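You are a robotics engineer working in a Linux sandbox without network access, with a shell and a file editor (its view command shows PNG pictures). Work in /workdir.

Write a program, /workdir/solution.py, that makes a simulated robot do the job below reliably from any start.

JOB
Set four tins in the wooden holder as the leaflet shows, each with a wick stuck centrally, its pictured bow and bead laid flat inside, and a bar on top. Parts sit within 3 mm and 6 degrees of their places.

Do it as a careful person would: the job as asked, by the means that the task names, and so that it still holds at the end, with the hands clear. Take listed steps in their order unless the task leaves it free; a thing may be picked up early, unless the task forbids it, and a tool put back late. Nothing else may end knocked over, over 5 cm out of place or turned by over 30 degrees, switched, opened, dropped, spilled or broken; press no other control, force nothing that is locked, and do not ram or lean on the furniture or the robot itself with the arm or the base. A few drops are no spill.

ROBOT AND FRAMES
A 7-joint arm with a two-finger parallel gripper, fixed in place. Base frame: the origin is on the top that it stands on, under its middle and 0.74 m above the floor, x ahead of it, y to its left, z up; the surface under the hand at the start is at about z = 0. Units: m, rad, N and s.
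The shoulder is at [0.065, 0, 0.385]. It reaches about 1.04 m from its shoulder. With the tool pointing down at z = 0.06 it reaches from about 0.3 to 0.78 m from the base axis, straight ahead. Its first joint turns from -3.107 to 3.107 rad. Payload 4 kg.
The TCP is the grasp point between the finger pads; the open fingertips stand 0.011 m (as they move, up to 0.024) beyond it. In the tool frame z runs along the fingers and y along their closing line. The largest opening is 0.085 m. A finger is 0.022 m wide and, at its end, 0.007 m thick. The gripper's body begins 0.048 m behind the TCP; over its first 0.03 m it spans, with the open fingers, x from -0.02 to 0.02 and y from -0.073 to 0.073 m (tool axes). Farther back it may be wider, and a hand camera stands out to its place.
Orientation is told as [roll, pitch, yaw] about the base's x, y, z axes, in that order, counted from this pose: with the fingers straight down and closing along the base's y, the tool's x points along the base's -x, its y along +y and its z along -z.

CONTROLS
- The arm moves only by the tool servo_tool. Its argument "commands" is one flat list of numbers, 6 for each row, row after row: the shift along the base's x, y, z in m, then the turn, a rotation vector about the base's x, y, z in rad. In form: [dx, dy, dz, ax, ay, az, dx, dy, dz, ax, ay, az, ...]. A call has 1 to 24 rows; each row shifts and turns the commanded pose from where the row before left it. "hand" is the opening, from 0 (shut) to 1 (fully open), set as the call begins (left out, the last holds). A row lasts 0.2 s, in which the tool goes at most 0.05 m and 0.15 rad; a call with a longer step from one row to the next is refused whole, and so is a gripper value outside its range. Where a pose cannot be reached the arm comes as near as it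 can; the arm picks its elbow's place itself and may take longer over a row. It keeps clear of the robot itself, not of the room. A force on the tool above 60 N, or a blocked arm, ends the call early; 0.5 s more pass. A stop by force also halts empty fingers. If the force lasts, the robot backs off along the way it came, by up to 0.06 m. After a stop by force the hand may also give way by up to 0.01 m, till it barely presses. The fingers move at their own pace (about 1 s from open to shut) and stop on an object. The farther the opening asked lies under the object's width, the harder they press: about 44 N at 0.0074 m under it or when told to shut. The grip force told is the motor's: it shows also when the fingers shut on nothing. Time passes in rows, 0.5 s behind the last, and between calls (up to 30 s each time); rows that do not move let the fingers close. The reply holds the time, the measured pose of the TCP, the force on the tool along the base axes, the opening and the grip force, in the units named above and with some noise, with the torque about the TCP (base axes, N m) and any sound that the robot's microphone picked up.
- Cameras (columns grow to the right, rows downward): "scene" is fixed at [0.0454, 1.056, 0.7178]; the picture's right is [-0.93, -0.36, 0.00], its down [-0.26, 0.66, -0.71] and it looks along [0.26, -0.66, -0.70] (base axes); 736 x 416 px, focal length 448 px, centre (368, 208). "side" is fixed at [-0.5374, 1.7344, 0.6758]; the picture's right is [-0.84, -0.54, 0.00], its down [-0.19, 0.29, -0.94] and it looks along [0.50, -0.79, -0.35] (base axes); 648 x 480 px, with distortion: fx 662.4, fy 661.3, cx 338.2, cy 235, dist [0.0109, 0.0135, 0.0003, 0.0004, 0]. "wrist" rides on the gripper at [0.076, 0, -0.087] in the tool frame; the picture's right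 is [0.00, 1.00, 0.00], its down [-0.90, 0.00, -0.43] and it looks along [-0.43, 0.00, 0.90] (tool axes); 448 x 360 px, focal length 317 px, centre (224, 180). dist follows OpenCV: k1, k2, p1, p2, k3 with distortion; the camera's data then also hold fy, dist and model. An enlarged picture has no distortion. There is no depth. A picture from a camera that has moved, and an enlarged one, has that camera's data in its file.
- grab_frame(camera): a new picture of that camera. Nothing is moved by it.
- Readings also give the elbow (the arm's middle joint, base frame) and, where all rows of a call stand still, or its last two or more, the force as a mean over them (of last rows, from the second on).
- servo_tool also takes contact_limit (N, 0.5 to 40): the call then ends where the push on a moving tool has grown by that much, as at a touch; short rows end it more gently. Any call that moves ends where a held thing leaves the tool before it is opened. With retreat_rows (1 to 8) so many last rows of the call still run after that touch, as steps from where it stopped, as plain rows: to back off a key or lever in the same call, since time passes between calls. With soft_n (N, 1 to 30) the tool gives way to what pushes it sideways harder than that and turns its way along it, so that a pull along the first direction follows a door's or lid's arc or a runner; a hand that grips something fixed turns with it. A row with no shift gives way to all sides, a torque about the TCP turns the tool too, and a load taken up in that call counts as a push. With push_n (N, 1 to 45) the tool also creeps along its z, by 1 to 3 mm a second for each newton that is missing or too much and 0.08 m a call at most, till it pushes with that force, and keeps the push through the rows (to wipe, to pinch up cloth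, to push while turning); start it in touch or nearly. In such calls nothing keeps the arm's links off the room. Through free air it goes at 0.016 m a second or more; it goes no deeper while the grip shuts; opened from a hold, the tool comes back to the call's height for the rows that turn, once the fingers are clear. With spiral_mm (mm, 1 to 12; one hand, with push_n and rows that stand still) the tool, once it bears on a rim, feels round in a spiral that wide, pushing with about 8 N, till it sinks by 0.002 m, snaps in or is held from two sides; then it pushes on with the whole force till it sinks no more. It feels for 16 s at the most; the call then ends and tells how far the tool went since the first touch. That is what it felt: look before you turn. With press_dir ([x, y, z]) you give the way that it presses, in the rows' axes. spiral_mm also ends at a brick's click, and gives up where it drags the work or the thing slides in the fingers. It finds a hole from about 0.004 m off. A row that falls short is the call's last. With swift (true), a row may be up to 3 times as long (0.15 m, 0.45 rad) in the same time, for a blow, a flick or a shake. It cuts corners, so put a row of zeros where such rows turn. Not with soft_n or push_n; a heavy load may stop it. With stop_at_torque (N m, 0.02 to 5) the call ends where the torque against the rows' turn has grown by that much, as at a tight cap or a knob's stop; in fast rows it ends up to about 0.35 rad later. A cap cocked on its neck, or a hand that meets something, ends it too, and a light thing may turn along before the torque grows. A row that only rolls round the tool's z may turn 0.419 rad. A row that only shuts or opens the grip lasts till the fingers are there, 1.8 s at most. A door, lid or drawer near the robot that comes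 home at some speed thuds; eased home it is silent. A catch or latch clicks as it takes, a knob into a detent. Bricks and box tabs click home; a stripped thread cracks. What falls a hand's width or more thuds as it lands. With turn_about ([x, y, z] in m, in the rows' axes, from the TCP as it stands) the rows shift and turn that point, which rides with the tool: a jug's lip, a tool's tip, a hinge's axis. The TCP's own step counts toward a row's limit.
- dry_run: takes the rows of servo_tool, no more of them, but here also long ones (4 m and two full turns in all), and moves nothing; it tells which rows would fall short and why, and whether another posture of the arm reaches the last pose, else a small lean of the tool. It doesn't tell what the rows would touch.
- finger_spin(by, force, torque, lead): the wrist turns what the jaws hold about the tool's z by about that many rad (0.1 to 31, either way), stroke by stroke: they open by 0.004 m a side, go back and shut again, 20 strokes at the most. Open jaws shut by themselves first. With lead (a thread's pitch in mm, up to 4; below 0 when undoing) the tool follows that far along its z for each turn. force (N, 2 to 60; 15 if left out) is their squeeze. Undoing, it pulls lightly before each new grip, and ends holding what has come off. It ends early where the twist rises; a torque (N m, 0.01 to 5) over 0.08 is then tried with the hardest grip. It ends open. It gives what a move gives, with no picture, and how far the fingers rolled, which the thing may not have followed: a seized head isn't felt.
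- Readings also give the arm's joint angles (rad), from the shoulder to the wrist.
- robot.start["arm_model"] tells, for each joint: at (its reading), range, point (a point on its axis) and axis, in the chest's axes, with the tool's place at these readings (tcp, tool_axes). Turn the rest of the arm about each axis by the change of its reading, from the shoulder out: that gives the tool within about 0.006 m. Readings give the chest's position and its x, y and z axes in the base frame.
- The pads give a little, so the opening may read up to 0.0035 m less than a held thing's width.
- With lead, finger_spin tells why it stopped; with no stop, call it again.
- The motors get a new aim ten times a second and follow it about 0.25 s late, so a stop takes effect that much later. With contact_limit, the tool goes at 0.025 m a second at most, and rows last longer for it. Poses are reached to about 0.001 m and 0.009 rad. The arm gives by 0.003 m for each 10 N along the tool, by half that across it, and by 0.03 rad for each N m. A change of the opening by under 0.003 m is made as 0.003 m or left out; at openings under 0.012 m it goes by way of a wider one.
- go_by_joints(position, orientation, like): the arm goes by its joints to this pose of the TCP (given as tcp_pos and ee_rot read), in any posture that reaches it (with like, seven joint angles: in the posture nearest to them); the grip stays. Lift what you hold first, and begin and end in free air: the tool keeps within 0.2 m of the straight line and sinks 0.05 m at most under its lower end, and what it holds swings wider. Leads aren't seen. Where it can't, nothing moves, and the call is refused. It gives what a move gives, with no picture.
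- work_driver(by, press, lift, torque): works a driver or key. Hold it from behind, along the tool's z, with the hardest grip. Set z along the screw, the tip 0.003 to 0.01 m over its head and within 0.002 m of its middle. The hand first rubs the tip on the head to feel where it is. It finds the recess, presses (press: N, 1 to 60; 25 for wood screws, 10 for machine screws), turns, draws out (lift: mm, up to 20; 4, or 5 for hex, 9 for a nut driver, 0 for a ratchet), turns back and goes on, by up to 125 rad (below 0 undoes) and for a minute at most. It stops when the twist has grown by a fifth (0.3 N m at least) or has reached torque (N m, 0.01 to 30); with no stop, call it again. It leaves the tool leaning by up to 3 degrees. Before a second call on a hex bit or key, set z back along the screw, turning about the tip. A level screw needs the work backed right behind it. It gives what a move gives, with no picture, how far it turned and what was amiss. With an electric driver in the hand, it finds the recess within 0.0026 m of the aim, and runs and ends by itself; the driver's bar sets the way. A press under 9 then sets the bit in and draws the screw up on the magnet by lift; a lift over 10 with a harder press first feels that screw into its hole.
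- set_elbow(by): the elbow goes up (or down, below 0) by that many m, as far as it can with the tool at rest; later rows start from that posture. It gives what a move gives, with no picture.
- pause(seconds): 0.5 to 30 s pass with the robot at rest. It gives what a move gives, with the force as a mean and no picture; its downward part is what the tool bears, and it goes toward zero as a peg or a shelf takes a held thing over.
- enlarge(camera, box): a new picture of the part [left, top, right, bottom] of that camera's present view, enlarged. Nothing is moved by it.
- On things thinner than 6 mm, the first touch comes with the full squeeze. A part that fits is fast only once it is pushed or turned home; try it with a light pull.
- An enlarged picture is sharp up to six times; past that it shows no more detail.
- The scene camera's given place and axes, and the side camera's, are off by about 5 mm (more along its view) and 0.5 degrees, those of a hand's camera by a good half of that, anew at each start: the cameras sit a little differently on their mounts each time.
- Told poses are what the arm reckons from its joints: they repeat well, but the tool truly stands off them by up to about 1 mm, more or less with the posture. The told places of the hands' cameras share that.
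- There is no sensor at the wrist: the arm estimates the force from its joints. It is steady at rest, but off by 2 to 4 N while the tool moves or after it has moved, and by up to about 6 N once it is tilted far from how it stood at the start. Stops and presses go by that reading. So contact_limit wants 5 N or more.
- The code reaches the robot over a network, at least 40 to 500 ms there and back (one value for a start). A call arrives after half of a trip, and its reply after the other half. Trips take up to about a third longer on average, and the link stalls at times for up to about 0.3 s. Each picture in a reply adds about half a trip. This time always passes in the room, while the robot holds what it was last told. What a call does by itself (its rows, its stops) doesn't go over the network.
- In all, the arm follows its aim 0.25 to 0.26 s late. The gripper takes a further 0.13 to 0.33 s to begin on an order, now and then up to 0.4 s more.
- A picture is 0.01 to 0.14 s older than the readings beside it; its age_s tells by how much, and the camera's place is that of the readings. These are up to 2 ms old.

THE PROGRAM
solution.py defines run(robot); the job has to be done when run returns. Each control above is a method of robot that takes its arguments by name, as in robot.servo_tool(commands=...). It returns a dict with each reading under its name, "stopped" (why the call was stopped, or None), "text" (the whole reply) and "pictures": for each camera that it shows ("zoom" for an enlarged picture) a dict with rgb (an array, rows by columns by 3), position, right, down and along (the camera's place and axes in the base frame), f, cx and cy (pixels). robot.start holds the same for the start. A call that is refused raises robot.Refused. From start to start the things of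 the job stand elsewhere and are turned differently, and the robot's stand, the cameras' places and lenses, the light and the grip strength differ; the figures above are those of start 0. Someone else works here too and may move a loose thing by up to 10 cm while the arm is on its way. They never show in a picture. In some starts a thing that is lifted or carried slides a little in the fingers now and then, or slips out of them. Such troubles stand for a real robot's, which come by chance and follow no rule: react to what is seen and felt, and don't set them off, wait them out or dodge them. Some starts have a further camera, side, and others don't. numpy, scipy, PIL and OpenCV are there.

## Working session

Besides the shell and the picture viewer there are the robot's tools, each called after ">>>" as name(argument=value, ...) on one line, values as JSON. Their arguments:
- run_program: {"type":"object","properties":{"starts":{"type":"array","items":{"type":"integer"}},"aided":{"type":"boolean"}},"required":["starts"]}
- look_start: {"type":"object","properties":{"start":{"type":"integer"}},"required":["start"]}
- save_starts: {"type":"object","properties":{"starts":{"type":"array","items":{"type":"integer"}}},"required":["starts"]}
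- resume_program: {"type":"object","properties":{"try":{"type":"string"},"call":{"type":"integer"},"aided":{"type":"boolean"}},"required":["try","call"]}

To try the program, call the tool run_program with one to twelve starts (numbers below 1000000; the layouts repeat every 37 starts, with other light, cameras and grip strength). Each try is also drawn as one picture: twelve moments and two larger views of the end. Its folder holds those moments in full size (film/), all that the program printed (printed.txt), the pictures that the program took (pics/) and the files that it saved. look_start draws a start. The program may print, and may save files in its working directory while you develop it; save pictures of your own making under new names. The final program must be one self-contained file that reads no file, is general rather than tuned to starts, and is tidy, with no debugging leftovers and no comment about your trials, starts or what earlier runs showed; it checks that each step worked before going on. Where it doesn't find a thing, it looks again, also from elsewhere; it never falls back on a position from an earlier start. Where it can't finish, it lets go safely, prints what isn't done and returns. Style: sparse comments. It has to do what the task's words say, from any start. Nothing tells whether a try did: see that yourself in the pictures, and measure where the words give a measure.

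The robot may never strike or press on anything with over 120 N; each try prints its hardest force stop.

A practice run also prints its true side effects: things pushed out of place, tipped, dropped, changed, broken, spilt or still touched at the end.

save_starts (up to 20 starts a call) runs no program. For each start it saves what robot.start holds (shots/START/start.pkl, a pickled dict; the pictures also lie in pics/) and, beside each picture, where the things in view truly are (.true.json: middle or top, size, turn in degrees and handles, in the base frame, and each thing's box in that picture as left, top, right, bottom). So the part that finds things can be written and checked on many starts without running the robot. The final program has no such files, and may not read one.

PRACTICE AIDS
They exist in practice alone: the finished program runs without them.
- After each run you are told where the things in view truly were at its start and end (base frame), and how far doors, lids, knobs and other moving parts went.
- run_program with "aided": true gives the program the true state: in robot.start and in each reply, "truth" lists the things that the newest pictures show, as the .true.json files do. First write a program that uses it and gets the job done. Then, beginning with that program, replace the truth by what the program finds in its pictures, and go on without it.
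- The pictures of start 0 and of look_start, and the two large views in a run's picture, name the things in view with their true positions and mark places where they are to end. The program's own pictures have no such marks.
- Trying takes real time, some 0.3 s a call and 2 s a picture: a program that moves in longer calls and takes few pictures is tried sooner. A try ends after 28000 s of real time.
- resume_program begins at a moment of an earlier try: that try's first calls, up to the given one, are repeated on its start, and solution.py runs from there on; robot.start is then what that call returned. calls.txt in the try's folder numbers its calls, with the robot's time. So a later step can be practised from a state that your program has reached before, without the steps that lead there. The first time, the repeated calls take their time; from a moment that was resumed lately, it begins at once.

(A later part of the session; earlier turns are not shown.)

```bash
cd /workdir && cat src/g_job.py
```

```text
# ---------------------------------------------------------------- the job

# The places along the holder's x, from the middle of a pocket. The wick's tab tilts a bow that lies well over it,
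# so the wick and the bow each give way by a part of what is allowed.
PLACE = {"tin": 0.0, "wick": 0.0, "bow": 0.00935, "bead": -0.0126, "bar": 0.0}
WICK_OUT, BOW_DROP, BOW_OUTMOST, BOW_CLEAR, BEAD_CLEAR = -0.0018, 0.011, 0.0113, 0.0128, 0.012
BAR_SEAT = TIN_H - 0.002
GOOD_FIT = {"tin": 0.55, "wick": 0.45, "bow": 0.55, "bead": 0.55, "bar": 0.4}
SURE_FIT = 0.8


class Slid(Trouble):
    """The part is still held, but no longer as it was taken."""


class NoGrip(Trouble):
    """The hand cannot get at a part where it lies."""


class Gone(Trouble):
    """A part that was put in its place is not to be seen there."""

    def __init__(self, part):
        super().__init__(f"the {part.kind} is not in its place")
        self.part = part


class Job:
    def __init__(self, robot):
        self.robot, self.arm = robot, Arm(robot)
        self.mount = np.zeros(7)
        self.holder = self.world = None
        self.done = {kind: [None] * 4 for kind in ("tin", "wick", "bow", "bead", "bar")}
        self.play = np.zeros((4, 3))  # how far each tin stands off the middle of its pocket
        self.label_errors = np.zeros((4, 3))  # how far off its place the camera shows each label
        self.bow_back = 0.0078  # how far behind a bow's middle the fingers meet it
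        self.held = self.grip = None
        self.lost = False  # whether things may lie elsewhere than they are known to
        self.ghosts, self.failed_grips, self.surveys = [], [], 0
        self.fetched, self.setbacks, self.redone, self.found_loose = {}, Counter(), Counter(), Counter()
        self.unchecked, self.jolted = set(), set()  # pockets to look into; pockets whose wick may have come loose

    # ---- looking

    def picture(self):
        return View(self.robot.grab_frame(camera="wrist")["pictures"]["wrist"], self.arm.gap).mounted(self.mount)

    def enlarged(self, box):
        return self.robot.enlarge(camera="wrist", box=[int(round(x)) for x in box])["pictures"]["zoom"]

    def sharp_picture(self):
        h, w = self.robot.start["pictures"]["wrist"]["rgb"].shape[:2]
        tiles = [[self.enlarged([x, y, x + w / 2, y + h / 2]) for x in (0, w / 2)] for y in (0, h / 2)]
        return View(stitch(tiles), self.arm.gap).mounted(self.mount)

    def close_up(self, point, half):
        lens = self.robot.start["pictures"]["wrist"]
        size = np.array(lens["rgb"].shape[1::-1], float)
        d = CAMERA_AXES @ (self.arm.pose.into(point) - CAMERA_AT) - self.mount[:3]
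        reach = size / 2 * np.clip(2 * lens["f"] * half / d[2] / size[1], 1 / 6, 1)
        middle = np.clip([lens["cx"], lens["cy"]] + lens["f"] * d[:2] / d[2], reach, size - reach)
        return View(self.enlarged([*(middle - reach), *(middle + reach)]), self.arm.gap).mounted(self.mount)

    def refit(self, part, views, **options):
        if part.kind == "wick":
            return fit_wick(views, part, **options)
        if part.kind in ("bow", "bead"):
            fit = partial(fit_trinket, views, part, palette=self.world.palette, wicks=self.world.of("wick"))
            seen = fit(BOW_LOBES if part.kind == "bow" else BEAD_LOBES)
            if part.kind == "bow" and seen.score < 0.72 and not self.held:
                on_edge = replace(fit(ON_EDGE_LOBES), flat=False)
                return on_edge if on_edge.score > seen.score + 0.08 else seen
            return seen
        if part.kind == "bar":
            return fit_bar(views, part) if part.flat else self.world.grounded(fit_loose_bar(views, part, self.world.alone(part)))
        return fit_tin(views, part)

    def look_at(self, part, **options):
        """The part as the hand's camera shows it from where the hand is."""
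        view = self.close_up(part.middle, {"tin": 0.038, "wick": 0.034, "bar": 0.046}.get(part.kind, 0.02))
        if self.held and self.held.kind != part.kind:
            view.hide(hull_points(self.in_hand()))
        if part.kind == "wick":
            options = {"lift": 0.0003, "held": self.held is not None, **options}
        return self.refit(part, [view], **options)

    def go_look(self, point, slants, unlike=(), distance=0.205):
        """Takes the camera to the handiest place over a point; gives the level part of its line of sight."""
        clearance, options = self.world.obstacles(), []
        for (rank, slant), side in itertools.product(enumerate(np.radians(slants)), all_round()):
            pose, way = camera_pose(point, distance, side, slant), np.sin(slant) * unit(side)
            if within_reach(pose):
                likeness = sum(3 * ramp(np.linalg.norm(way - other), 0.55, 0.1) for other in unlike)
                options.append((strain(pose) + 0.15 * abs(pose.twist - self.arm.twist) + 0.2 * rank + likeness, pose, way))
        for _, pose, way in sorted(options, key=lambda option: option[0]):
            if clearance(pose, self.arm.gap) > 0.012:
                self.travel(pose)
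                return way
        raise Trouble("there is no place to look from")

    def look_round(self, point, half, count=2):
        """Close-ups of a place from several sides."""
        views, ways = [], []
        for _ in range(count):
            ways.append(self.go_look(point, (-25, 25, -15, 15, 0), ways))
            views.append(self.close_up(point, half))
        return views

    def inspect(self, k):
        """Looks straight down at pocket k and measures what is in it against its label; tells whether the tin holds litter."""
        world, tin, label = self.world, self.done["tin"][k], self.holder.out(LABELS[k], HOLDER_TOP)
        self.arm.open_to(FULL_GAP)
        self.go_look(world.pocket(k) - 0.003 * unit(self.holder.yaw) * bool(self.done["bow"][k]), (0,))
        view = self.close_up(label, 0.036)
        pixel = find_label(view, self.holder, k)
        if pixel is not None:
            self.label_errors[k] = view.ray_to(pixel, HOLDER_TOP) - label
        off, view = self.label_errors[k], self.close_up(tin.middle, 0.034)
        for kind in ("bar", "tin", "wick", "bow", "bead"):
            part, covered = self.done[kind][k] or self.stray(kind, k), self.done["bar"][k] is not None
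            if not part or (covered and kind == "wick"):
                continue
            seen = self.measure(replace(part, foot=part.foot + off, flat=True), self.close_up(part.middle, 0.05) if kind == "bar" else view, tin)
            shift = at_height(seen.foot - off - part.foot, 0.0)
            if not part.placed:
                if seen.score < SURE_FIT or np.linalg.norm(shift) > 0.005 or abs(self.twist_off(seen)) > 0.4:
                    continue
                world.parts = [p for p in world.parts if p.kind != kind or apart(p.foot, seen.foot) > 0.012] + [part]
                part.placed, self.done[kind][k] = True, part
            if seen.score < (SURE_FIT - 0.1 if kind == "bar" else GOOD_FIT[kind]):
                if not (covered and kind in ("bow", "bead")):
                    raise Gone(part)
                part.flat = False
                continue
            if kind == "wick" and self.done["bow"][k] and np.linalg.norm(shift) > 0.0009:
                self.jolted.add(k)
            for rider in [p for p in self.contents(k) if p.kind != "bar"] if part is tin else [part]:
                rider.foot = rider.foot + shift
            part.yaw, part.score, part.flat = seen.yaw, seen.score, seen.flat
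            if kind == "bar":
                view.hide(hull_points(seen))
        self.play[k] = tin.foot - world.pocket(k)
        if np.linalg.norm(self.play[k]) > 0.002:
            raise Gone(tin)
        for part in self.contents(k)[1:] + [bead for bead in world.of("bead", placed=False) if world.tin_at(bead.foot)]:
            view.hide(hull_points(part) + off)
        return gaudy_area(view, tin.foot + off, world.palette) > 50e-6

    def stray(self, kind, k):
        """A part that was lost sight of on its way to or from pocket k, as it would lie there."""
        part = self.fetched.get((kind, k))
        if not part or part in self.world.parts or kind == "wick" or not self.done["wick"][k]:
            return None
        return replace(part, foot=self.aim(kind, k), yaw=self.world.holder.yaw + np.pi / 2 * (kind == "bar"), placed=False)

    def measure(self, part, view, tin):
        """A part of a pocket, from above; a bow or a bead is searched for all over the tin."""
        if part.kind == "wick":
            return fit_tip(view, part)
        seen = self.refit(part, [view])
        if seen.score < 0.75 and part.kind in ("bow", "bead"):
            seen = max(seen, self.refit(spot_near(view, tin.foot, FLOOR_R, part, self.world.palette), [view]), key=lambda fit: fit.score)
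        return replace(seen, flat=sees_through(view, seen)) if part.kind == "bead" else seen

    def overview(self, holder):
        """Pictures of the bench round the holder from well above everything; each call takes others."""
        arm, views = self.arm, []
        arm.open_to(FULL_GAP)
        self.rise(0.31)
        stand = np.vstack([shell(*STAND, 0.02), shell(*POLE, 0.02)])
        frame = Frame(holder.origin, holder.yaw + 0.3 * np.sin(2.0 * self.surveys))
        for row, y in enumerate((-0.32, -0.16, 0.0, 0.16, 0.31)):
            for x in (0.19, 0.0, -0.19)[::1 - 2 * (row % 2)]:
                options = []
                for side, slant in itertools.product(all_round(), np.radians([0, 10, -10, 20, -20, 30, -30])):
                    pose = camera_pose(frame.out([x, y]), 0.41 / np.cos(slant), side, slant)
                    pose = pose.moved(max(0.0, 0.285 - lowest(pose, body_boxes(arm.gap) + finger_boxes(arm.gap))) * UP)
                    over_bench = min(apart(pose.wrist + SHOULDER, p) for p in np.linspace(SHOULDER, holder.origin, 5)) < 0.3
                    if within_reach(pose) and over_bench and apart(pose.p, holder.origin) < 0.42:
                        habit = 0.15 * abs(pose.twist - 0.8 * np.sin(2.5 * self.surveys)) + 0.1 * abs(pose.twist - arm.twist)
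                        options.append((4 * abs(slant) + habit + ramp(arm_slopes(pose)[0], 0.22, 0.08), pose))
                for _, pose in sorted(options, key=lambda option: option[0]):
                    path = sweep(arm.pose, arm.twist, pose)
                    if all(box_gap(p.into(stand), body_boxes(arm.gap)) > 0.03 for p in path[len(path) // 3:]):
                        arm.follow(path)
                        arm.raise_elbow()
                        if arm.wound(0.9):
                            arm.unwind()
                        arm.rest(1)
                        views.append(self.sharp_picture())
                        break
        self.surveys += 1
        return views

    def find_the_holder(self):
        arm, picture = self.arm, self.robot.start["pictures"]["scene"]
        for swing in (0.4, -0.8, 0.0):
            holder, score = find_holder(View(picture), SHOULDER, 0.8, 0.004, np.radians(np.arange(0, 360, 4)))
            if score > 0.72:
                return holder
            self.rise(0.33)
            aside = carried(arm.pose, Part("", SHOULDER), SHOULDER, swing)
            self.check(arm.follow(line(arm.pose, aside)))
            picture = self.robot.grab_frame(camera="scene")["pictures"]["scene"]
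        raise Trouble("the holder was not found")

    def first_look(self):
        """Finds the holder and calibrates the hand's camera on its labels; gives the pictures of the bench."""
        holder = self.find_the_holder()
        for retries in (2, 1, 0):
            views = self.overview(holder)
            matches = [find_holder(view, holder.origin, 0.04, 0.0015, holder.yaw + np.radians(quarter + np.arange(-6, 6.1, 1.5)))
                       for view in showing(views, holder.origin)[:3] for quarter in (0, 90, 180, 270)]
            holder = max([(holder, 0.0)] + matches, key=lambda match: match[1])[0]
            try:
                self.apply(*calibrate(views, holder), views)
                return views
            except Trouble:
                if not retries:
                    raise

    def get_bearings(self):
        """Maps the bench, with the calibration refined from near the holder."""
        views = self.first_look()
        self.world = World(views, self.holder)
        near, clearance = [], self.world.obstacles()
        for twist, slant, distance, aside in ((0, 0, 0.27, 0), (1.3, -0.35, 0.3, 0.03), (2.4, -0.05, 0.25, 0),
                                              (1.2, 0.1, 0.36, -0.09), (0, -0.45, 0.3, 0), (-1.2, 0.1, 0.33, 0.09),
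                                              (-2.4, -0.27, 0.28, 0), (-1.4, 0, 0.24, 0)):
            side = heading(self.holder.origin - SHOULDER) + twist
            pose = camera_pose(Frame(self.holder.origin, side).out([-0.02, aside], HOLDER_TOP), distance, side, slant)
            if within_reach(pose) and clearance(pose, FULL_GAP) > 0.02:
                self.travel(pose)
                near.append(self.picture())
        self.apply(*calibrate(views + near, self.holder), views)
        self.world.map(views)
        self.take_stock(views)
        self.apply(*calibrate(views + near, self.holder, self.feel_level()), views)

    def feel_level(self):
        """The bench's height as the shut fingers feel it on the floors of the empty pockets, or None."""
        arm, rises = self.arm, []
        arm.open_to(0.0)
        for k in range(4):
            pose = self.handiest([pad_on(self.world.pocket(k), tool_axes(side), 0.0) for side in self.holder.yaw + all_round(4)])
            if self.world.obstacles()(pose.moved(0.012 * UP), 0.0) > 0.002:
                self.travel(pose.moved(0.03 * UP))
                self.approach(pose, -UP, 0.006)
                if self.feel(-0.011 * UP) and abs(arm.pose.p[2] - pose.p[2]) < 0.003:
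                    rises.append(arm.pose.p[2] - pose.p[2])
                self.check(arm.shift(0.03 * UP))
        return arm.level + np.median(rises) if rises else None

    def apply(self, mount, holder, views):
        self.mount, self.holder, self.arm.level = mount, holder, mount[6]
        if self.world:
            self.world.holder = holder
        self.arm.note(self.arm.reply)
        for view in views:
            view.mounted(mount)

    def look_again(self):
        """Maps the bench anew. What is not where it was may have fallen there, any side up."""
        world, views = self.world, self.overview(self.holder)
        upright = [part for part in world.parts if part.flat]
        world.map(views)
        self.take_stock(views)
        self.lost = False
        for part in world.parts:
            if part.kind in ("bow", "bead", "bar") and not part.placed:
                part.flat = part.flat and any(other.kind == part.kind and apart(other.foot, part.foot) < 0.002 for other in upright)

    def take_stock(self, views):
        """Lists anew all the parts that are not in their places."""
< truncated lines 275-957 >
...     if cost < 4.7:
                    yield cost, by

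    def raking_stroke(self, part):
        """Where the shut fingertips go down, behind a part or inside a tin, and how far they then travel."""
        world, points, fingers = self.world, body_points(part), finger_boxes(0.0)
        clearance = world.obstacles([part])
        poses = [(cost, pose) for cost, pose in hooking_poses(part) if clearance(pose.moved(0.02 * UP), 0.0) > -0.01]
        options = [(cost + extra, by, pose) for extra, by in self.raking_ways(part) for cost, pose in poses]
        for _, by, pose in sorted(options, key=lambda option: option[0])[:3000]:
            tip = pose.out([0, 0, tip_reach(0.0)])
            backs = np.outer(np.arange(0.0, 0.07, 0.003), normal(by))
            back = next((back for back in backs if box_gap(pose.into(points + back), fingers[:2] + fingers[3:5]) > 0.003), backs[-1])
            start = tips_at(pose.moved(-back), [0.0], max(world.floor(tip - back), world.floor(tip)) + 0.0015)
            stroke = by + 0.004 * normal(by)
            if all(within_reach(p) and clearance(p, 0.0) > 0.003
                   for p in (start.moved(shift + 0.003 * UP) for shift in (0 * UP, 0.03 * UP, stroke / 2, stroke))):
                return start, stroke
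        raise Trouble(f"a {part.kind} is out of reach")

    def rake(self, part):
        """Shoves a part that the hand cannot grip toward a handier place."""
        arm, (start, stroke) = self.arm, self.raking_stroke(part)
        arm.open_to(0.0)
        self.travel(start.moved(0.03 * UP))
        self.approach(start, -UP, 0.014)
        self.lost = True
        if self.feel(start.p - arm.pose.p - 0.005 * (part.kind == "tin") * UP):
            self.check(arm.shift((-0.002 if part.kind == "tin" else 0.0007) * UP))  # a tin that is held down cannot tip
        self.check(arm.shift(stroke, 0.005))
        self.check(arm.shift(0.002 * UP - 0.005 * normal(stroke)))
        self.check(arm.shift(0.04 * UP))

    def pouring_poses(self):
        """Poses over a bare place that take the held tin well past lying on its side."""
        clearance, options = self.world.obstacles([self.held]), []
        for (rank, spot), side, (lean, z) in itertools.product(enumerate(self.free_spots(self.held)[:90:6]), all_round(),
                                                               ((88, 0.068), (88, 0.1), (78, 0.06))):
            poses = [Pose(spot + z * UP, pitched(side, a)) for a in np.linspace(0, lean, 5)]
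            if all(within_reach(pose) for pose in poses):
                options.append((max(strain(pose) for pose in poses) + 0.03 * rank - lean / 15 + 20 * z, poses))
        for _, poses in sorted(options, key=lambda option: option[0]):
            if (all(clearance(pose, self.arm.gap) > 0.004 and pose.wrist[2] + SHOULDER[2] > WRIST_R + 0.01 for pose in poses[::-1])
                    and self.arm.can_follow(sweep(self.arm.pose, self.arm.twist, poses[0])[::3] + poses)):
                return poses
        raise Trouble("there is no room to tip a tin out")

    def tip_out(self, k):
        """Empties a tin over the bench and puts it back as it stood; its wick is stuck and stays."""
        while k in self.jolted and self.done["wick"][k]:
            self.secure(k)
        arm, world, tin, wick = self.arm, self.world, self.done["tin"][k], self.done["wick"][k]
        tin.flat = False
        try:
            self.take([tin], None)
        finally:
            tin.flat = True
        self.withdraw(k, *self.done)
        world.parts = [part for part in world.parts if part is tin or apart(part.middle, tin.foot) > TIN_R]
        self.lost = True
        poses = self.pouring_poses()
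        self.travel(poses[0])
        self.check(arm.follow(poses[1:]))
        self.check(arm.send([[0, 0, z, 0, 0, 0] for z in (0.015, -0.015) * 5]))
        self.check(arm.follow(poses[-2::-1]))
        self.travel(self.grip.pose.moved(0.03 * UP))
        self.seat(self.grip.pose)
        for part in filter(None, (tin, wick)):
            part.placed, self.done[part.kind][k] = True, part
        if wick:
            world.parts.append(wick)
            self.jolted.add(k)

    def examine(self, part):
        """Measures a fallen bow, bead or bar from three sides, and sees which way up it lies; gives the pictures."""
        world = self.world
        self.arm.open_to(FULL_GAP)
        for _ in range(2):
            expected = part.foot
            views = self.look_round(part.middle, {"bow": 0.03, "bead": 0.02, "bar": 0.05}[part.kind], 3)
            seen = self.refit(part, views)
            if seen.score < 0.75 and part.kind != "bar":
                seen = max(seen, self.refit(spot_near(views[0], expected, 0.035, part, world.palette), views), key=lambda fit: fit.score)
            self.update(part, seen)
            if apart(part.foot, expected) < (0.012 if part.kind == "bow" else 0.007):
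                break
        if part.kind == "bow":
            part.flat = lies_face_up(views, part, world.palette, world.of("wick"))
        return views

    def stand_up(self, bead):
        """Rolls a bead until its hole is upright, as far as there is room for that."""
        top, was, heads, radius = UP, bead.foot, 0, BEAD_R - 0.0002
        for _ in range(12):
            views = self.examine(bead)
            bore = fit_bore([(view, self.refit(bead, [view]).middle) for view in views])
            heads += bore[2] < 0
            bead.flat = bore[2] > 0.98 or heads > 2  # its two mouths may look alike
            if bead.flat:
                return
            top = turn(np.cross(UP, bead.foot - was) / radius) @ top
            top, was = -bore if bore[2] >= 0 and bore @ top < 0 else bore, bead.foot
            ways = all_round(8) if top[2] < -0.98 else [heading(top) + np.pi]
            if not any(self.roll(bead, 0.9 * radius * min(np.arccos(top[2]), 2.4) * unit(way)) for way in ways):
                return
        raise Trouble("a bead does not come upright")

    def withdraw(self, k, *kinds):
        """Counts these parts of pocket k as loose again."""
        for kind in kinds:
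            if self.done[kind][k]:
                self.done[kind][k].placed, self.done[kind][k] = False, None

    def remedy(self, k, attempt):
        """The correction that an open tin and its bow need next, or None."""
        bow, frame, slack = self.done["bow"][k], Frame(np.zeros(3), self.holder.yaw), 0.005 * attempt
        cramped = any(self.offset(part, k) > 0.85 for part in self.contents(k)) or not bow
        if cramped and not inside(frame.into(self.off_centre(k)), np.array([0.0006, 0.0008]) + 0.00005 * attempt):
            return self.centre
        if not bow or (self.offset(bow, k) < 0.93 + slack and self.skew(bow, k) < (0.97 if self.tilt(bow, k) else 0.8) + slack):
            return None
        x, y = frame.into(bow.foot - self.aim("bow", k))
        short = -0.003 < x < 0.0005 - 0.015 * min(abs(self.twist_off(bow)), 0.1)
        return self.push if short and abs(y) < 0.0018 and abs(self.twist_off(bow)) < 0.26 and attempt % 3 < 2 else self.drag

    def confirm(self, k):
        """Measures what is in pocket k. A tin or a bow is moved into its place; what else is amiss is done anew."""
        littered = self.inspect(k)
        wick, bow, bead, bar = (self.done[kind][k] for kind in ("wick", "bow", "bead", "bar"))
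        limits = ((wick, 1.0), (bow, 1.0), (bead, 0.97), (bar, 0.95))
        if littered and not bar:
            self.tip_out(k)
        elif not (bead or bar):
            self.adjust(k)
        elif littered or any(part and self.misfit(part, k) > most + 0.03 * self.redone[k] for part, most in limits):
            self.redone[k] += 1
            self.withdraw(k, "bar" if bar else "bead")
        elif k in self.jolted and not bar:
            self.secure(k)
        else:
            self.unchecked.discard(k)

    def adjust(self, k):
        """Corrects a tin with no bead in it yet."""
        tin, wick, bow = (self.done[kind][k] for kind in ("tin", "wick", "bow"))
        for attempt in range(12):
            if not self.done["wick"][k]:
                break
            x, y = Frame(tin.foot, self.holder.yaw).into(wick.foot)
            if (np.hypot(x, y) > 0.003 if bow else x > -0.0011 or np.hypot(x, y) > 0.0025) and self.redone[k] < 4:
                self.redone[k] += 1
                if bow:
                    self.tip_out(k)
                    return
                self.withdraw(k, "wick")
                break
            remedy = (k in self.jolted and self.secure) or (attempt < 10 and self.remedy(k, attempt))
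            if not remedy:
                break
            remedy(k)
        if bow and self.done["wick"][k] and self.misfit(bow, k) > 1.05:
            self.withdraw(k, "bow")
            self.fetched.pop(("bow", k), None)
        else:
            self.unchecked.discard(k)

    # ---- the steps

    def loose(self, kind, k):
        parts = self.world.of(kind, placed=False)
        if kind in ("bow", "bead"):
            inks = self.world.palette.inks[kind]

            def unlike(part, ink):
                return np.linalg.norm((part.tone - ink)[1:])

            parts = [part for part in parts if unlike(part, inks[k]) < min(0.45, 0.1 + min(unlike(part, ink) for ink in inks))]
        return parts

    def pockets_under(self, part, margin):
        distances = np.linalg.norm((body_points(part)[:, None] - self.holder.out(POCKETS))[..., :2], axis=-1)
        return set(np.flatnonzero(distances.min(0) < TIN_R + margin).tolist())

    def in_the_way(self, k):
        """The uppermost loose part in pocket k, or in or on its tin."""
        parts = [part for part in self.world.parts if not part.placed and part.kind != "tin"
                 and k in self.pockets_under(part, -0.004 if self.done["tin"][k] else 0.005)]
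        return sorted(parts, key=lambda part: -part.foot[2])[:1]

    def doubt(self, pockets):
        self.unchecked |= {k for k in pockets if self.done["tin"][k]}

    def dislodge(self, part):
        """Gets a part that the hand cannot grip to where it can."""
        k = next((k for k, tin in enumerate(self.done["tin"]) if tin and tin is self.world.tin_at(part.foot)), None)
        if k is None:
            self.rake(part)
            return
        self.doubt([k])
        if self.done["bar"][k]:
            self.withdraw(k, "bar")
        elif part.kind == "bow":
            self.world.parts.remove(part)  # the next look into the tin tells whether it may stay there
            self.ghosts.append(part)
        else:
            self.tip_out(k)

    def unload(self):
        """Puts down what is still held and gets the hand clear; tells whether a part was set down in good order."""
        arm = self.arm
        if self.held and self.holding():
            try:
                part = self.held
                self.check(arm.shift(0.02 * UP))
                self.park()
                part.flat = part.kind in ("tin", "wick")
                return True
            except Trouble:
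                arm.shift(-max(0.0, lowest(arm.pose, finger_boxes(arm.gap) + self.load())) * UP, 0.004, contact_limit=5)
                arm.open_to(arm.gap + 0.004)
        if self.held:
            self.held.flat, self.held = False, None
        arm.shift(0.04 * UP)
        return False

    def put(self, kind, k):
        """Fetches a part for pocket k; tells whether it went there, or only to where it is handier."""
        blocking = self.in_the_way(k)
        parts = blocking or self.loose(kind, k)
        if not parts:
            self.doubt(range(4))
            self.ghosts = [ghost for ghost in self.ghosts if ghost.kind != kind] + [ghost for ghost in self.ghosts if ghost.kind == kind][1:]
            raise Trouble(f"no {kind} was found")
        parts = [part for part in parts if part.flat] or parts[:1]
        first, in_tin = parts[0], self.world.tin_at(parts[0].foot) in filter(None, self.done["tin"])
        try:
            if in_tin and (first.kind == "bow" or sum(apart(pose.p, first.middle) < 0.03 for pose in self.failed_grips) > 2):
                raise NoGrip()
            if not first.flat and first.kind != "bead":
                self.examine(first)
            elif not first.flat and not blocking and not in_tin:
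                self.stand_up(first)
            ready = first.flat and (not blocking or first.kind == kind == "wick")
            self.take([first] if kind == "bead" else parts, k if ready else None)
        except NoGrip:
            self.dislodge(first)
            return False
        part = self.held
        self.doubt(self.pockets_under(part, 0.003))
        if part.kind == kind:
            self.fetched[kind, k] = part
        if not ready or not self.grip.direct:
            self.park()
            return False
        part.foot, part.yaw = getattr(self, "put_" + kind)(k)
        part.axis, part.placed, self.done[kind][k] = UP.copy(), True, part
        return True

    def step(self, kind, k):
        """Puts a part in its place, unless it is there, and checks its pocket."""
        try:
            if self.lost:
                self.look_again()
            if (self.done[kind][k] and not self.in_the_way(k)) or self.put(kind, k):
                self.doubt([k])
                self.confirm(k)
        except (Trouble, self.robot.Refused) as trouble:
            print(f"{kind} {k + 1}: {trouble}")
            self.setbacks[kind, k] += 1
            if self.setbacks[kind, k] >= 9:
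                raise Trouble(f"{kind} {k + 1} could not be put in") from trouble
            if isinstance(trouble, Gone):
                self.withdraw(k, *list(self.done)[list(self.done).index(trouble.part.kind):])
            self.doubt([k])
            self.lost |= not self.unload()

    def work(self):
        """Goes by the leaflet's order, and looks into each tin once more at the end."""
        tries, reviewed = Counter(), False
        while True:
            tasks = [(kind, k) for k in sorted(self.unchecked) for kind in list(self.done)[::-1] if self.done[kind][k]]
            tasks += [(kind, k) for kind, k in itertools.product(self.done, range(4)) if not self.done[kind][k]]
            if not tasks and reviewed:
                return
            if not tasks:
                self.unchecked, reviewed = set(range(4)), True
                continue
            tries[tasks[0]] += 1
            if tries[tasks[0]] > 30:
                raise Trouble(f"{tasks[0][0]} {tasks[0][1] + 1} does not come right")
            self.step(*tasks[0])

    def finish(self):
        self.unload()
        self.arm.shift(max(0.0, 0.2 - self.arm.pose.p[2]) * UP, 0.03)
        undone = [f"{kind} {k + 1}" for kind, parts in self.done.items() for k, part in enumerate(parts)
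                  if not part or self.misfit(part, k) > 1]
        print("Not done: " + ", ".join(undone) if undone else "All four tins are ready.")
```

```bash
cd /workdir && sed -n 272,620p src/g_job.py
```

```text
    def take_stock(self, views):
        """Lists anew all the parts that are not in their places."""
        world = self.world
        world.parts = [part for part in world.parts if part.placed]
        area, palette = world.area, world.palette

        def fitted(spots):
            spots = [replace(p, foot=at_height(p.foot, world.floor(p.foot))) for p in spots if not world.cluttered(p.foot)]
            return [self.refit(p, showing(views, p.foot + 0.01 * UP)[:4]) for p in spots[:150]]

        def keep(found, most=4):
            for part in sorted(found, key=lambda part: -part.score):
                others = world.of(part.kind)
                known, disproved = (sum(apart(part.middle, other.middle) < 0.009 for other in group) for group in (others, self.ghosts))
                if part.score > GOOD_FIT[part.kind] and len(others) < most and not known and disproved < 2:
                    world.parts.append(part)

        keep(fitted(spot_tins(views, area, palette)))
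        keep(fitted(spot_bars(views, area, palette, world.holder)))
        if len(world.of("wick")) < 4:
            keep([world.grounded(wick) for wick in fitted(spot_standing_wicks(views, area, palette)) if wick.score > 0.55])
        if len(world.of("wick")) < 4:
            keep([fit_lying_wick(showing(views, wick.middle)[:4], wick)
                  for wick in spot_lying_wicks(views, area, palette) if not world.cluttered(wick.middle)])
        low = spot_trinkets(views, Grid(*area, 0.0008), 0.009, palette)
        high = spot_trinkets(views, Grid(world.holder, 0.12, 0.0008), HOLDER_TOP + 0.006, palette)
        keep(fitted([p for p in low if world.floor(p.foot) < HOLDER_TOP] + [p for p in high if world.floor(p.foot) > TRAY_FLOOR]), most=12)
        missing = [kind for kind in ("bar", "wick") if len(world.of(kind)) < 4]
        near = self.holder_views() if missing else []
        if "bar" in missing:
            fits = [(fit_loose_bar(near, rod), rod.score) for rod in spot_rods(near, "bar", world)]
            keep([replace(bar, score=bar.score * score) for bar, score in fits])
        if "wick" in missing:
            keep([fit_lying_wick(near, rod) for rod in spot_rods(near, "wick", world)])

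    def holder_views(self):
        """Sharp pictures of the holder from four sides, with the wicks and bars that are in their places masked."""
        views, ways = [], []
        for _ in range(4):
            ways.append(self.go_look(self.holder.origin + 0.02 * UP, (-20, 20, -12, 12, 0), ways, 0.3))
            views.append(self.sharp_picture())
        for view, part in itertools.product(views, self.world.of("bar", placed=True)):
            view.hide(hull_points(part))
        for view, part in itertools.product(views, self.world.of("wick", placed=True)):
            view.hide(np.vstack([part.foot + ring(0.002, z, 8) for z in (0.0, WICK_H)]))
        return views

    # ---- moving

    def check(self, stopped):
        if stopped:
            raise Trouble(f"the arm was stopped: {stopped}")

    def load(self):
        if self.held is None:
            return []
        local = self.grip.pose.into(np.vstack([body_points(self.held), self.held.foot]))
        return [(local.min(0), local.max(0))]

    def rise(self, height):
        """Goes up to a height; where the arm meets something, it first comes nearer to its stand."""
        arm = self.arm
        for _ in range(3):
            stopped = arm.shift(max(0.0, height - arm.pose.p[2]) * UP, 0.03)
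            if not stopped:
                break
            arm.shift(0.025 * unit(heading(-arm.pose.wrist)), 0.01)
        self.check(stopped)

    def fly(self, goal):
        """Goes to a pose no higher than the things on the way demand."""
        arm, load, clearance = self.arm, self.load(), self.world.obstacles([self.held], berth=0.008)
        for height in np.arange(min(arm.pose.p[2], goal.p[2], 0.33), 0.34, 0.012):
            up, over = arm.pose.above(height), goal.above(height)
            if all(clearance(pose, arm.gap, load) > 0.007 and lowest(pose, finger_boxes(arm.gap) + load) > 0.012
                   for steps in (1, 3) for pose in sweep(up, arm.twist, over, steps)):
                break
        self.check(arm.follow(line(arm.pose, up) + [up] + sweep(up, arm.twist, over) + [over] + line(over, goal)))
        arm.raise_elbow()

    def travel(self, goal):
        arm, bearing = self.arm, heading(self.world.holder.origin - SHOULDER)
        for _ in range(3):
            if arm.wound():
                self.fly(Pose(at_height(SHOULDER + 0.37 * unit(bearing), 0.2), tool_axes(bearing + np.clip(arm.twist, -2.5, 2.5))))
                self.check(arm.unwind())
            self.fly(goal)
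            if arm.at(goal, 0.06, 0.3) and not arm.at(goal, 0.002, 0.015):
                self.check(arm.follow(line(arm.pose, goal)))
            if arm.at(goal, 0.005, 0.05) and not arm.wound():
                break
        if not arm.at(goal, 0.005, 0.05):
            raise Trouble("the arm did not reach its pose")

    def approach(self, goal, way, last=0.008):
        """Goes along `way` to `last` before a pose and lines up with it there."""
        before = goal.moved(-last * way)
        self.check(self.arm.follow(line(self.arm.pose, before, 0.015)))
        if not self.arm.at(before, 0.006, 0.06):
            raise Trouble("the hand is held back")
        self.check(self.arm.settle(before))

    def close_in(self, goal, way=None):
        """Goes down beside a pose and then sideways into it, to be exact along that way or the holder's x."""
        arm, way = self.arm, -unit(self.holder.yaw) if way is None else way
        for _ in range(5):
            self.check(arm.shift(at_height(goal.p - 0.0016 * way - arm.pose.p, 0.0)))
            self.approach(goal.moved(-0.0016 * way), -UP, 0.0)
            self.check(arm.shift(at_height(goal.p - arm.pose.p, 0.0)))
            if abs((goal.p - arm.pose.p) @ way) < 0.0003 and apart(goal.p, arm.pose.p) < 0.0007:
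                break

    def feel(self, by):
        """Goes on gently; tells whether that ended at a touch. A true touch stops the hand twice, or holds it back."""
        arm, way = self.arm, by / np.linalg.norm(by)
        goal, touch = arm.pose.p + by, None
        while arm.shift(by, 0.003, contact_limit=5):
            if self.held and not self.holding():
                raise Trouble(f"the {self.held.kind} slipped out")
            left = (goal - arm.pose.p) @ way
            if left < 0.0015 or (touch is not None and touch - left < 0.001):
                return True
            by, touch = left * way, left
        left = (goal - arm.pose.p) @ way
        if left > 0.0016:
            self.check(arm.shift(-left * way))
        return left > 0.0016

    def holding(self):
        return abs(self.arm.gap - self.grip.width) < (0.0012 if self.grip.width < 0.01 else 0.0022)

    # ---- taking

    def aim(self, kind, k):
        """Where a part is to go in pocket k: halfway between what the pocket and what the tin ask for."""
        if kind == "tin":
            return self.world.pocket(k)
        tin = self.done["tin"][k]
        frame, floor = Frame(tin.foot - self.play[k] / 2, self.world.holder.yaw), tin.foot[2] + TIN_FLOOR
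        if kind == "wick":
            return frame.out([frame.into(tin.foot)[0] + WICK_OUT, 0], floor)
        x, y = frame.into(self.done["wick"][k].foot)
        if kind == "bar":
            return frame.out([max(0.7 * x, -0.0015), y], tin.foot[2] + BAR_SEAT)
        if kind == "bead":
            return frame.out([min(x - BEAD_CLEAR, -0.012), frame.into(tin.foot)[1]], floor)
        return frame.out([min(x + BOW_CLEAR, BOW_OUTMOST), y / 2], floor)

    def places(self, part, grip, k):
        """How the part may end in pocket k, as (foot, yaw)."""
        yaws = {"tin": all_round(), "bow": [0.0], "bar": [np.pi / 2, -np.pi / 2],
                "wick": part.yaw - heading(grip.pose.axes[:, 0]) + np.array([np.pi / 2, -np.pi / 2]),
                "bead": [part.yaw - heading(grip.pose.p - part.foot)]}[part.kind]
        return [(self.aim(part.kind, k), self.world.holder.yaw + yaw) for yaw in yaws]

    def best_pose(self, part, grip, places, skip=()):
        """The easiest of the poses that bring the part to one of the places, with its cost and place."""
        clearance, best = self.world.obstacles([part, *skip]), (np.inf, None, None)
        poses = [(carried(grip.pose, part, *place), place) for place in places]
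        for pose, place in sorted(poses, key=lambda option: strain(option[0])):
            if strain(pose) < best[0] and within_reach(pose) and within_reach(pose.moved(0.06 * UP)):
                rises = (0.012, 0.03) if part.kind != "tin" and self.world.on_holder(place[0]) else (0, 0.025)
                cost = strain(pose) + risk(min(clearance(pose.moved(rise * UP), grip.wide) for rise in rises))
                best = min(best, (cost, pose, place), key=lambda option: option[0])
        return best

    def sight(self, k):
        """Looks at the tin of pocket k from where the hand is; what is in the tin goes with it."""
        tin = self.done["tin"][k]
        before = tin.foot
        self.update(tin, self.look_at(tin))
        for part in self.contents(k)[1:]:
            part.foot = part.foot + tin.foot - before
        return tin

    def contents(self, k):
        return [parts[k] for parts in self.done.values() if parts[k]]

    def plan(self, parts, k):
        """The part and grip that promise the safest way to pocket k; with k None, to anywhere."""
        def misgiving(pose):
            return sum(np.linalg.norm(pose.p - failed.p) < 0.008 and np.linalg.norm(pose.axes - failed.axes) < 0.6
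                       for failed in self.failed_grips)

        options = [(grip.cost + strain(grip.pose) + (0 if grip.direct else 2) + misgiving(grip.pose), part, grip)
                   for part in parts for grip in GRIPS[part.kind](part, self.world)
                   if within_reach(grip.pose) and within_reach(grip.hover)]
        clearances, rated = {part: self.world.obstacles([part]) for part in parts}, []
        for cost, part, grip in sorted(options, key=lambda option: option[0]):
            if len(rated) >= 4 and cost > sorted(option[0] for option in rated)[3]:
                break
            lifted = 0.004 * (part.lying and not grip.rights)
            cost += risk(min(clearances[part](grip.pose.backed(back), grip.wide) for back in (lifted, 0.02, 0.04, 0.065)))
            if grip.direct and k is not None:
                placing = self.best_pose(part, grip, self.places(part, grip, k), self.contents(k))[0]
                grip.direct = placing < 4
                cost += placing if grip.direct else 2
            rated.append((cost, part, grip))
        for cost, part, grip in sorted(rated, key=lambda option: option[0])[:12]:
            if cost < 14 and self.arm.can_follow(sweep(self.arm.pose, self.arm.twist, grip.hover)[::2] + [grip.hover, grip.pose]):
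                return part, grip
        raise NoGrip(f"there is no way to take a {parts[0].kind}")

    def update(self, part, seen):
        if seen.score < GOOD_FIT[part.kind]:
            self.ghosts.append(replace(part))
            raise Trouble(f"a {part.kind} is not where it was")
        part.foot, part.yaw, part.axis, part.score, part.flat = seen.foot, seen.yaw, seen.axis, seen.score, seen.flat

    def take(self, parts, k):
        arm = self.arm
        part, grip = self.plan(parts, k)
        if part.lying:
            self.update(part, fit_lying_wick(self.look_round(part.middle, 0.06), part, hopeless=0))
            part, grip = self.plan([part], k)
        for _ in range(3):
            arm.open_to(grip.wide)
            self.travel(grip.hover)
            if not part.flat and part.kind != "bead":
                break
            planned = replace(part)
            self.update(part, self.look_at(part))
            grip.pose = carried(grip.pose, planned, at_height(part.foot, planned.foot[2]), part.yaw)
            if apart(part.foot, planned.foot) < 0.003 and abs(wrap(part.yaw - planned.yaw)) < 0.12:
                break
            part, grip = self.plan([part], k)
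        else:
            raise Trouble(f"a {part.kind} does not hold still")
        way = grip.pose.axes[:, 2]
        self.failed_grips.append(grip.pose)
        self.approach(grip.pose, way, {"tin": 0.02, "wick": 0.012 if part.lying else 0.026}.get(part.kind, 0.014))
        touched = self.feel(grip.pose.p - arm.pose.p)
        if part.lying and grip.pose.into(part.middle)[2] > 0 and not touched and lowest(grip.pose, finger_boxes(0.0023)) < self.world.floor(part.middle) + 0.001:
            touched = self.feel(-0.002 * UP)
        if touched and arm.pose.p[2] - grip.pose.p[2] > 0.003:
            arm.shift(-0.05 * way)
            raise Trouble(f"something is in the way of a {part.kind}")
        if part.kind == "bead" and grip.direct and not touched:
            self.close_in(grip.pose, grip.pose.axes[:, 0])
        else:
            self.check(arm.shift(0.0005 * UP) if touched else arm.settle(grip.pose))
        arm.open_to(grip.squeeze)
        arm.rest(2)
        self.held, self.grip = part, grip
        if abs(arm.gap - grip.width) < grip.doubt:
            grip.width = arm.gap
        if not self.holding():
            self.let_go()
            raise Trouble(f"the grip on a {part.kind} failed")
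        grip.pose = arm.pose
        self.lift(part)
        self.failed_grips.pop()

    def lift(self, part):
        arm, world = self.arm, self.world
        if part.kind == "wick" and not part.lying and world.tin_at(part.foot):
            # Its glue holds the tin's weight, but gives way to a shove.
            for by in (0.0005 * UP, -0.0045 * unit(self.holder.yaw), 0.0035 * unit(self.holder.yaw)):
                self.check(arm.shift(by, 0.002))
        elif part.kind == "wick" and not part.lying and part.foot[2] == POCKET_FLOOR:
            # Near the pocket's wall the tab would catch under it.
            inward = min((world.pocket(k) - part.foot for k in range(4)), key=np.linalg.norm)
            self.check(arm.shift(normal(inward) * max(0.0, np.linalg.norm(inward) - 0.012), 0.003))
        self.check(arm.shift(0.012 * UP, 0.006))
        self.check(arm.shift(0.03 * (UP if world.on_holder(part.middle) else -arm.pose.axes[:, 2]), 0.015))
        if not self.holding():
            raise Trouble(f"the {part.kind} slipped out")

    def in_hand(self):
        """Where the held part would be if it had stayed as it was taken."""
        part, spin = self.held, self.arm.pose.axes @ self.grip.pose.axes.T
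        return replace(part, foot=self.arm.pose.out(self.grip.pose.into(part.foot)), axis=spin @ part.axis,
                       yaw=heading(spin @ unit(part.yaw)))

    def line_up(self, foot, yaw=None):
        """Looks at the held part; gives the pose that brings it to its place."""
        expected = self.in_hand()
        seen = self.look_at(expected)
        if not self.holding():
            raise Trouble(f"the {seen.kind} slipped out")
        slack = 0.002 if seen.kind in ("bow", "bead") else 0.004
        if seen.score < 0.8 * GOOD_FIT[seen.kind] or apart(seen.foot, expected.foot) > slack:
            raise Slid(f"the {seen.kind} has slid in the fingers")
        return carried(self.arm.pose, replace(seen, foot=at_height(seen.foot, expected.foot[2])), foot,
                       seen.yaw if yaw is None else yaw)

    def release(self, by):
        """Opens the fingers by so much, and by more if they stay on the part."""
        arm, before = self.arm, self.arm.gap
        self.held = None
        for extra in (0.0, 0.0015, 0.003):
            arm.open_to(before + by + extra)
            arm.rest(1)
            if arm.gap > min(before + 0.002, FULL_GAP - 0.001):
                break

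    def let_go(self, by=None):
        """Opens the fingers, unless they are empty, and draws them back."""
        if self.arm.gap > self.grip.squeeze + 0.0004:
            self.release(by or max(self.grip.wide - self.grip.width, 0.004))
        self.held = None
        self.check(self.arm.shift(-0.065 * self.arm.pose.axes[:, 2], 0.012))

    # ---- putting down

    def free_spots(self, part):
        """Bare places on the bench with room all round, the handiest first."""
        world = self.world
        spots = world.holder.out(lattice((-0.3, -0.3), (0.3, 0.3), 0.02))
        room = cKDTree(world.others(part)[:, :2]).query(spots[:, :2])[0] - (0.01 if part.kind == "bead" else 0.03)
        out = np.linalg.norm((spots - SHOULDER)[:, :2], axis=1)
        costs = (4 * ramp(room, 0.07 if part.lying else 0.045, 0.01) + 10 * np.maximum(abs(out - 0.47) - 0.1, 0)
                 + 2 * np.linalg.norm(spots - part.foot, axis=1) + np.linalg.norm(spots - world.holder.origin, axis=1))
        return [spots[k] for k in np.argsort(costs) if room[k] > 0.012 and not world.cluttered(spots[k])
                and world.floor(spots[k]) == 0]

    def park(self):
        """Sets the held part down on the bench, where it can be taken in a better grip."""
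        arm, part, grip = self.arm, self.held, self.grip
        goal, height = part, 0.0
        if grip.rights:
            spin, pivot = righting(part), part.foot if part.lying else part.middle
            grip = replace(grip, pose=Pose(pivot + spin @ (grip.pose.p - pivot), spin @ grip.pose.axes))
            goal = replace(part, axis=UP.copy())
            if not part.lying:
                under = min(lowest(grip.pose, finger_boxes(grip.width)), lowest(grip.pose, body_boxes(grip.wide)) - 0.004)
                height = max(0.001, part.foot[2] - under)
        elif part.lying:
            height = max(TAB_R, part.foot[2] - lowest(grip.pose, finger_boxes(grip.width)))
        best = (np.inf, None, None)
        for rank, spot in enumerate(self.free_spots(part)[:40:3]):
            places = [(at_height(spot - goal.lying * WICK_H / 2 * unit(a), height + 0.0007), a) for a in all_round(12)]
            if goal.lying or (part.kind in ("bow", "bar") and not grip.rights):
                places = [place for place in places if self.handy(laid(goal, *place), part, well=True)]
            cost, pose, place = self.best_pose(goal, grip, places, [part])
            best = min(best, (cost + 0.05 * rank, pose, place), key=lambda option: option[0])
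            if best[0] < 0.3 + 0.05 * rank:
                break
        if best[0] > 4:
            raise Trouble(f"there is no room to set a {part.kind} down")
        _, pose, (foot, yaw) = best
        self.travel(pose.moved(0.025 * UP))
        self.approach(pose, -UP, 0.01)
        self.feel(pose.p - (0.003 if part.kind == "bead" else 0) * UP - arm.pose.p)
        part.flat = part.flat and part.kind != "bead"
        rests = laid(goal, foot + 0.022 * (part.kind == "bow" and grip.rights) * unit(yaw), yaw)
        part.foot, part.yaw, part.axis = rests.foot, yaw, rests.axis
        self.let_go()
```

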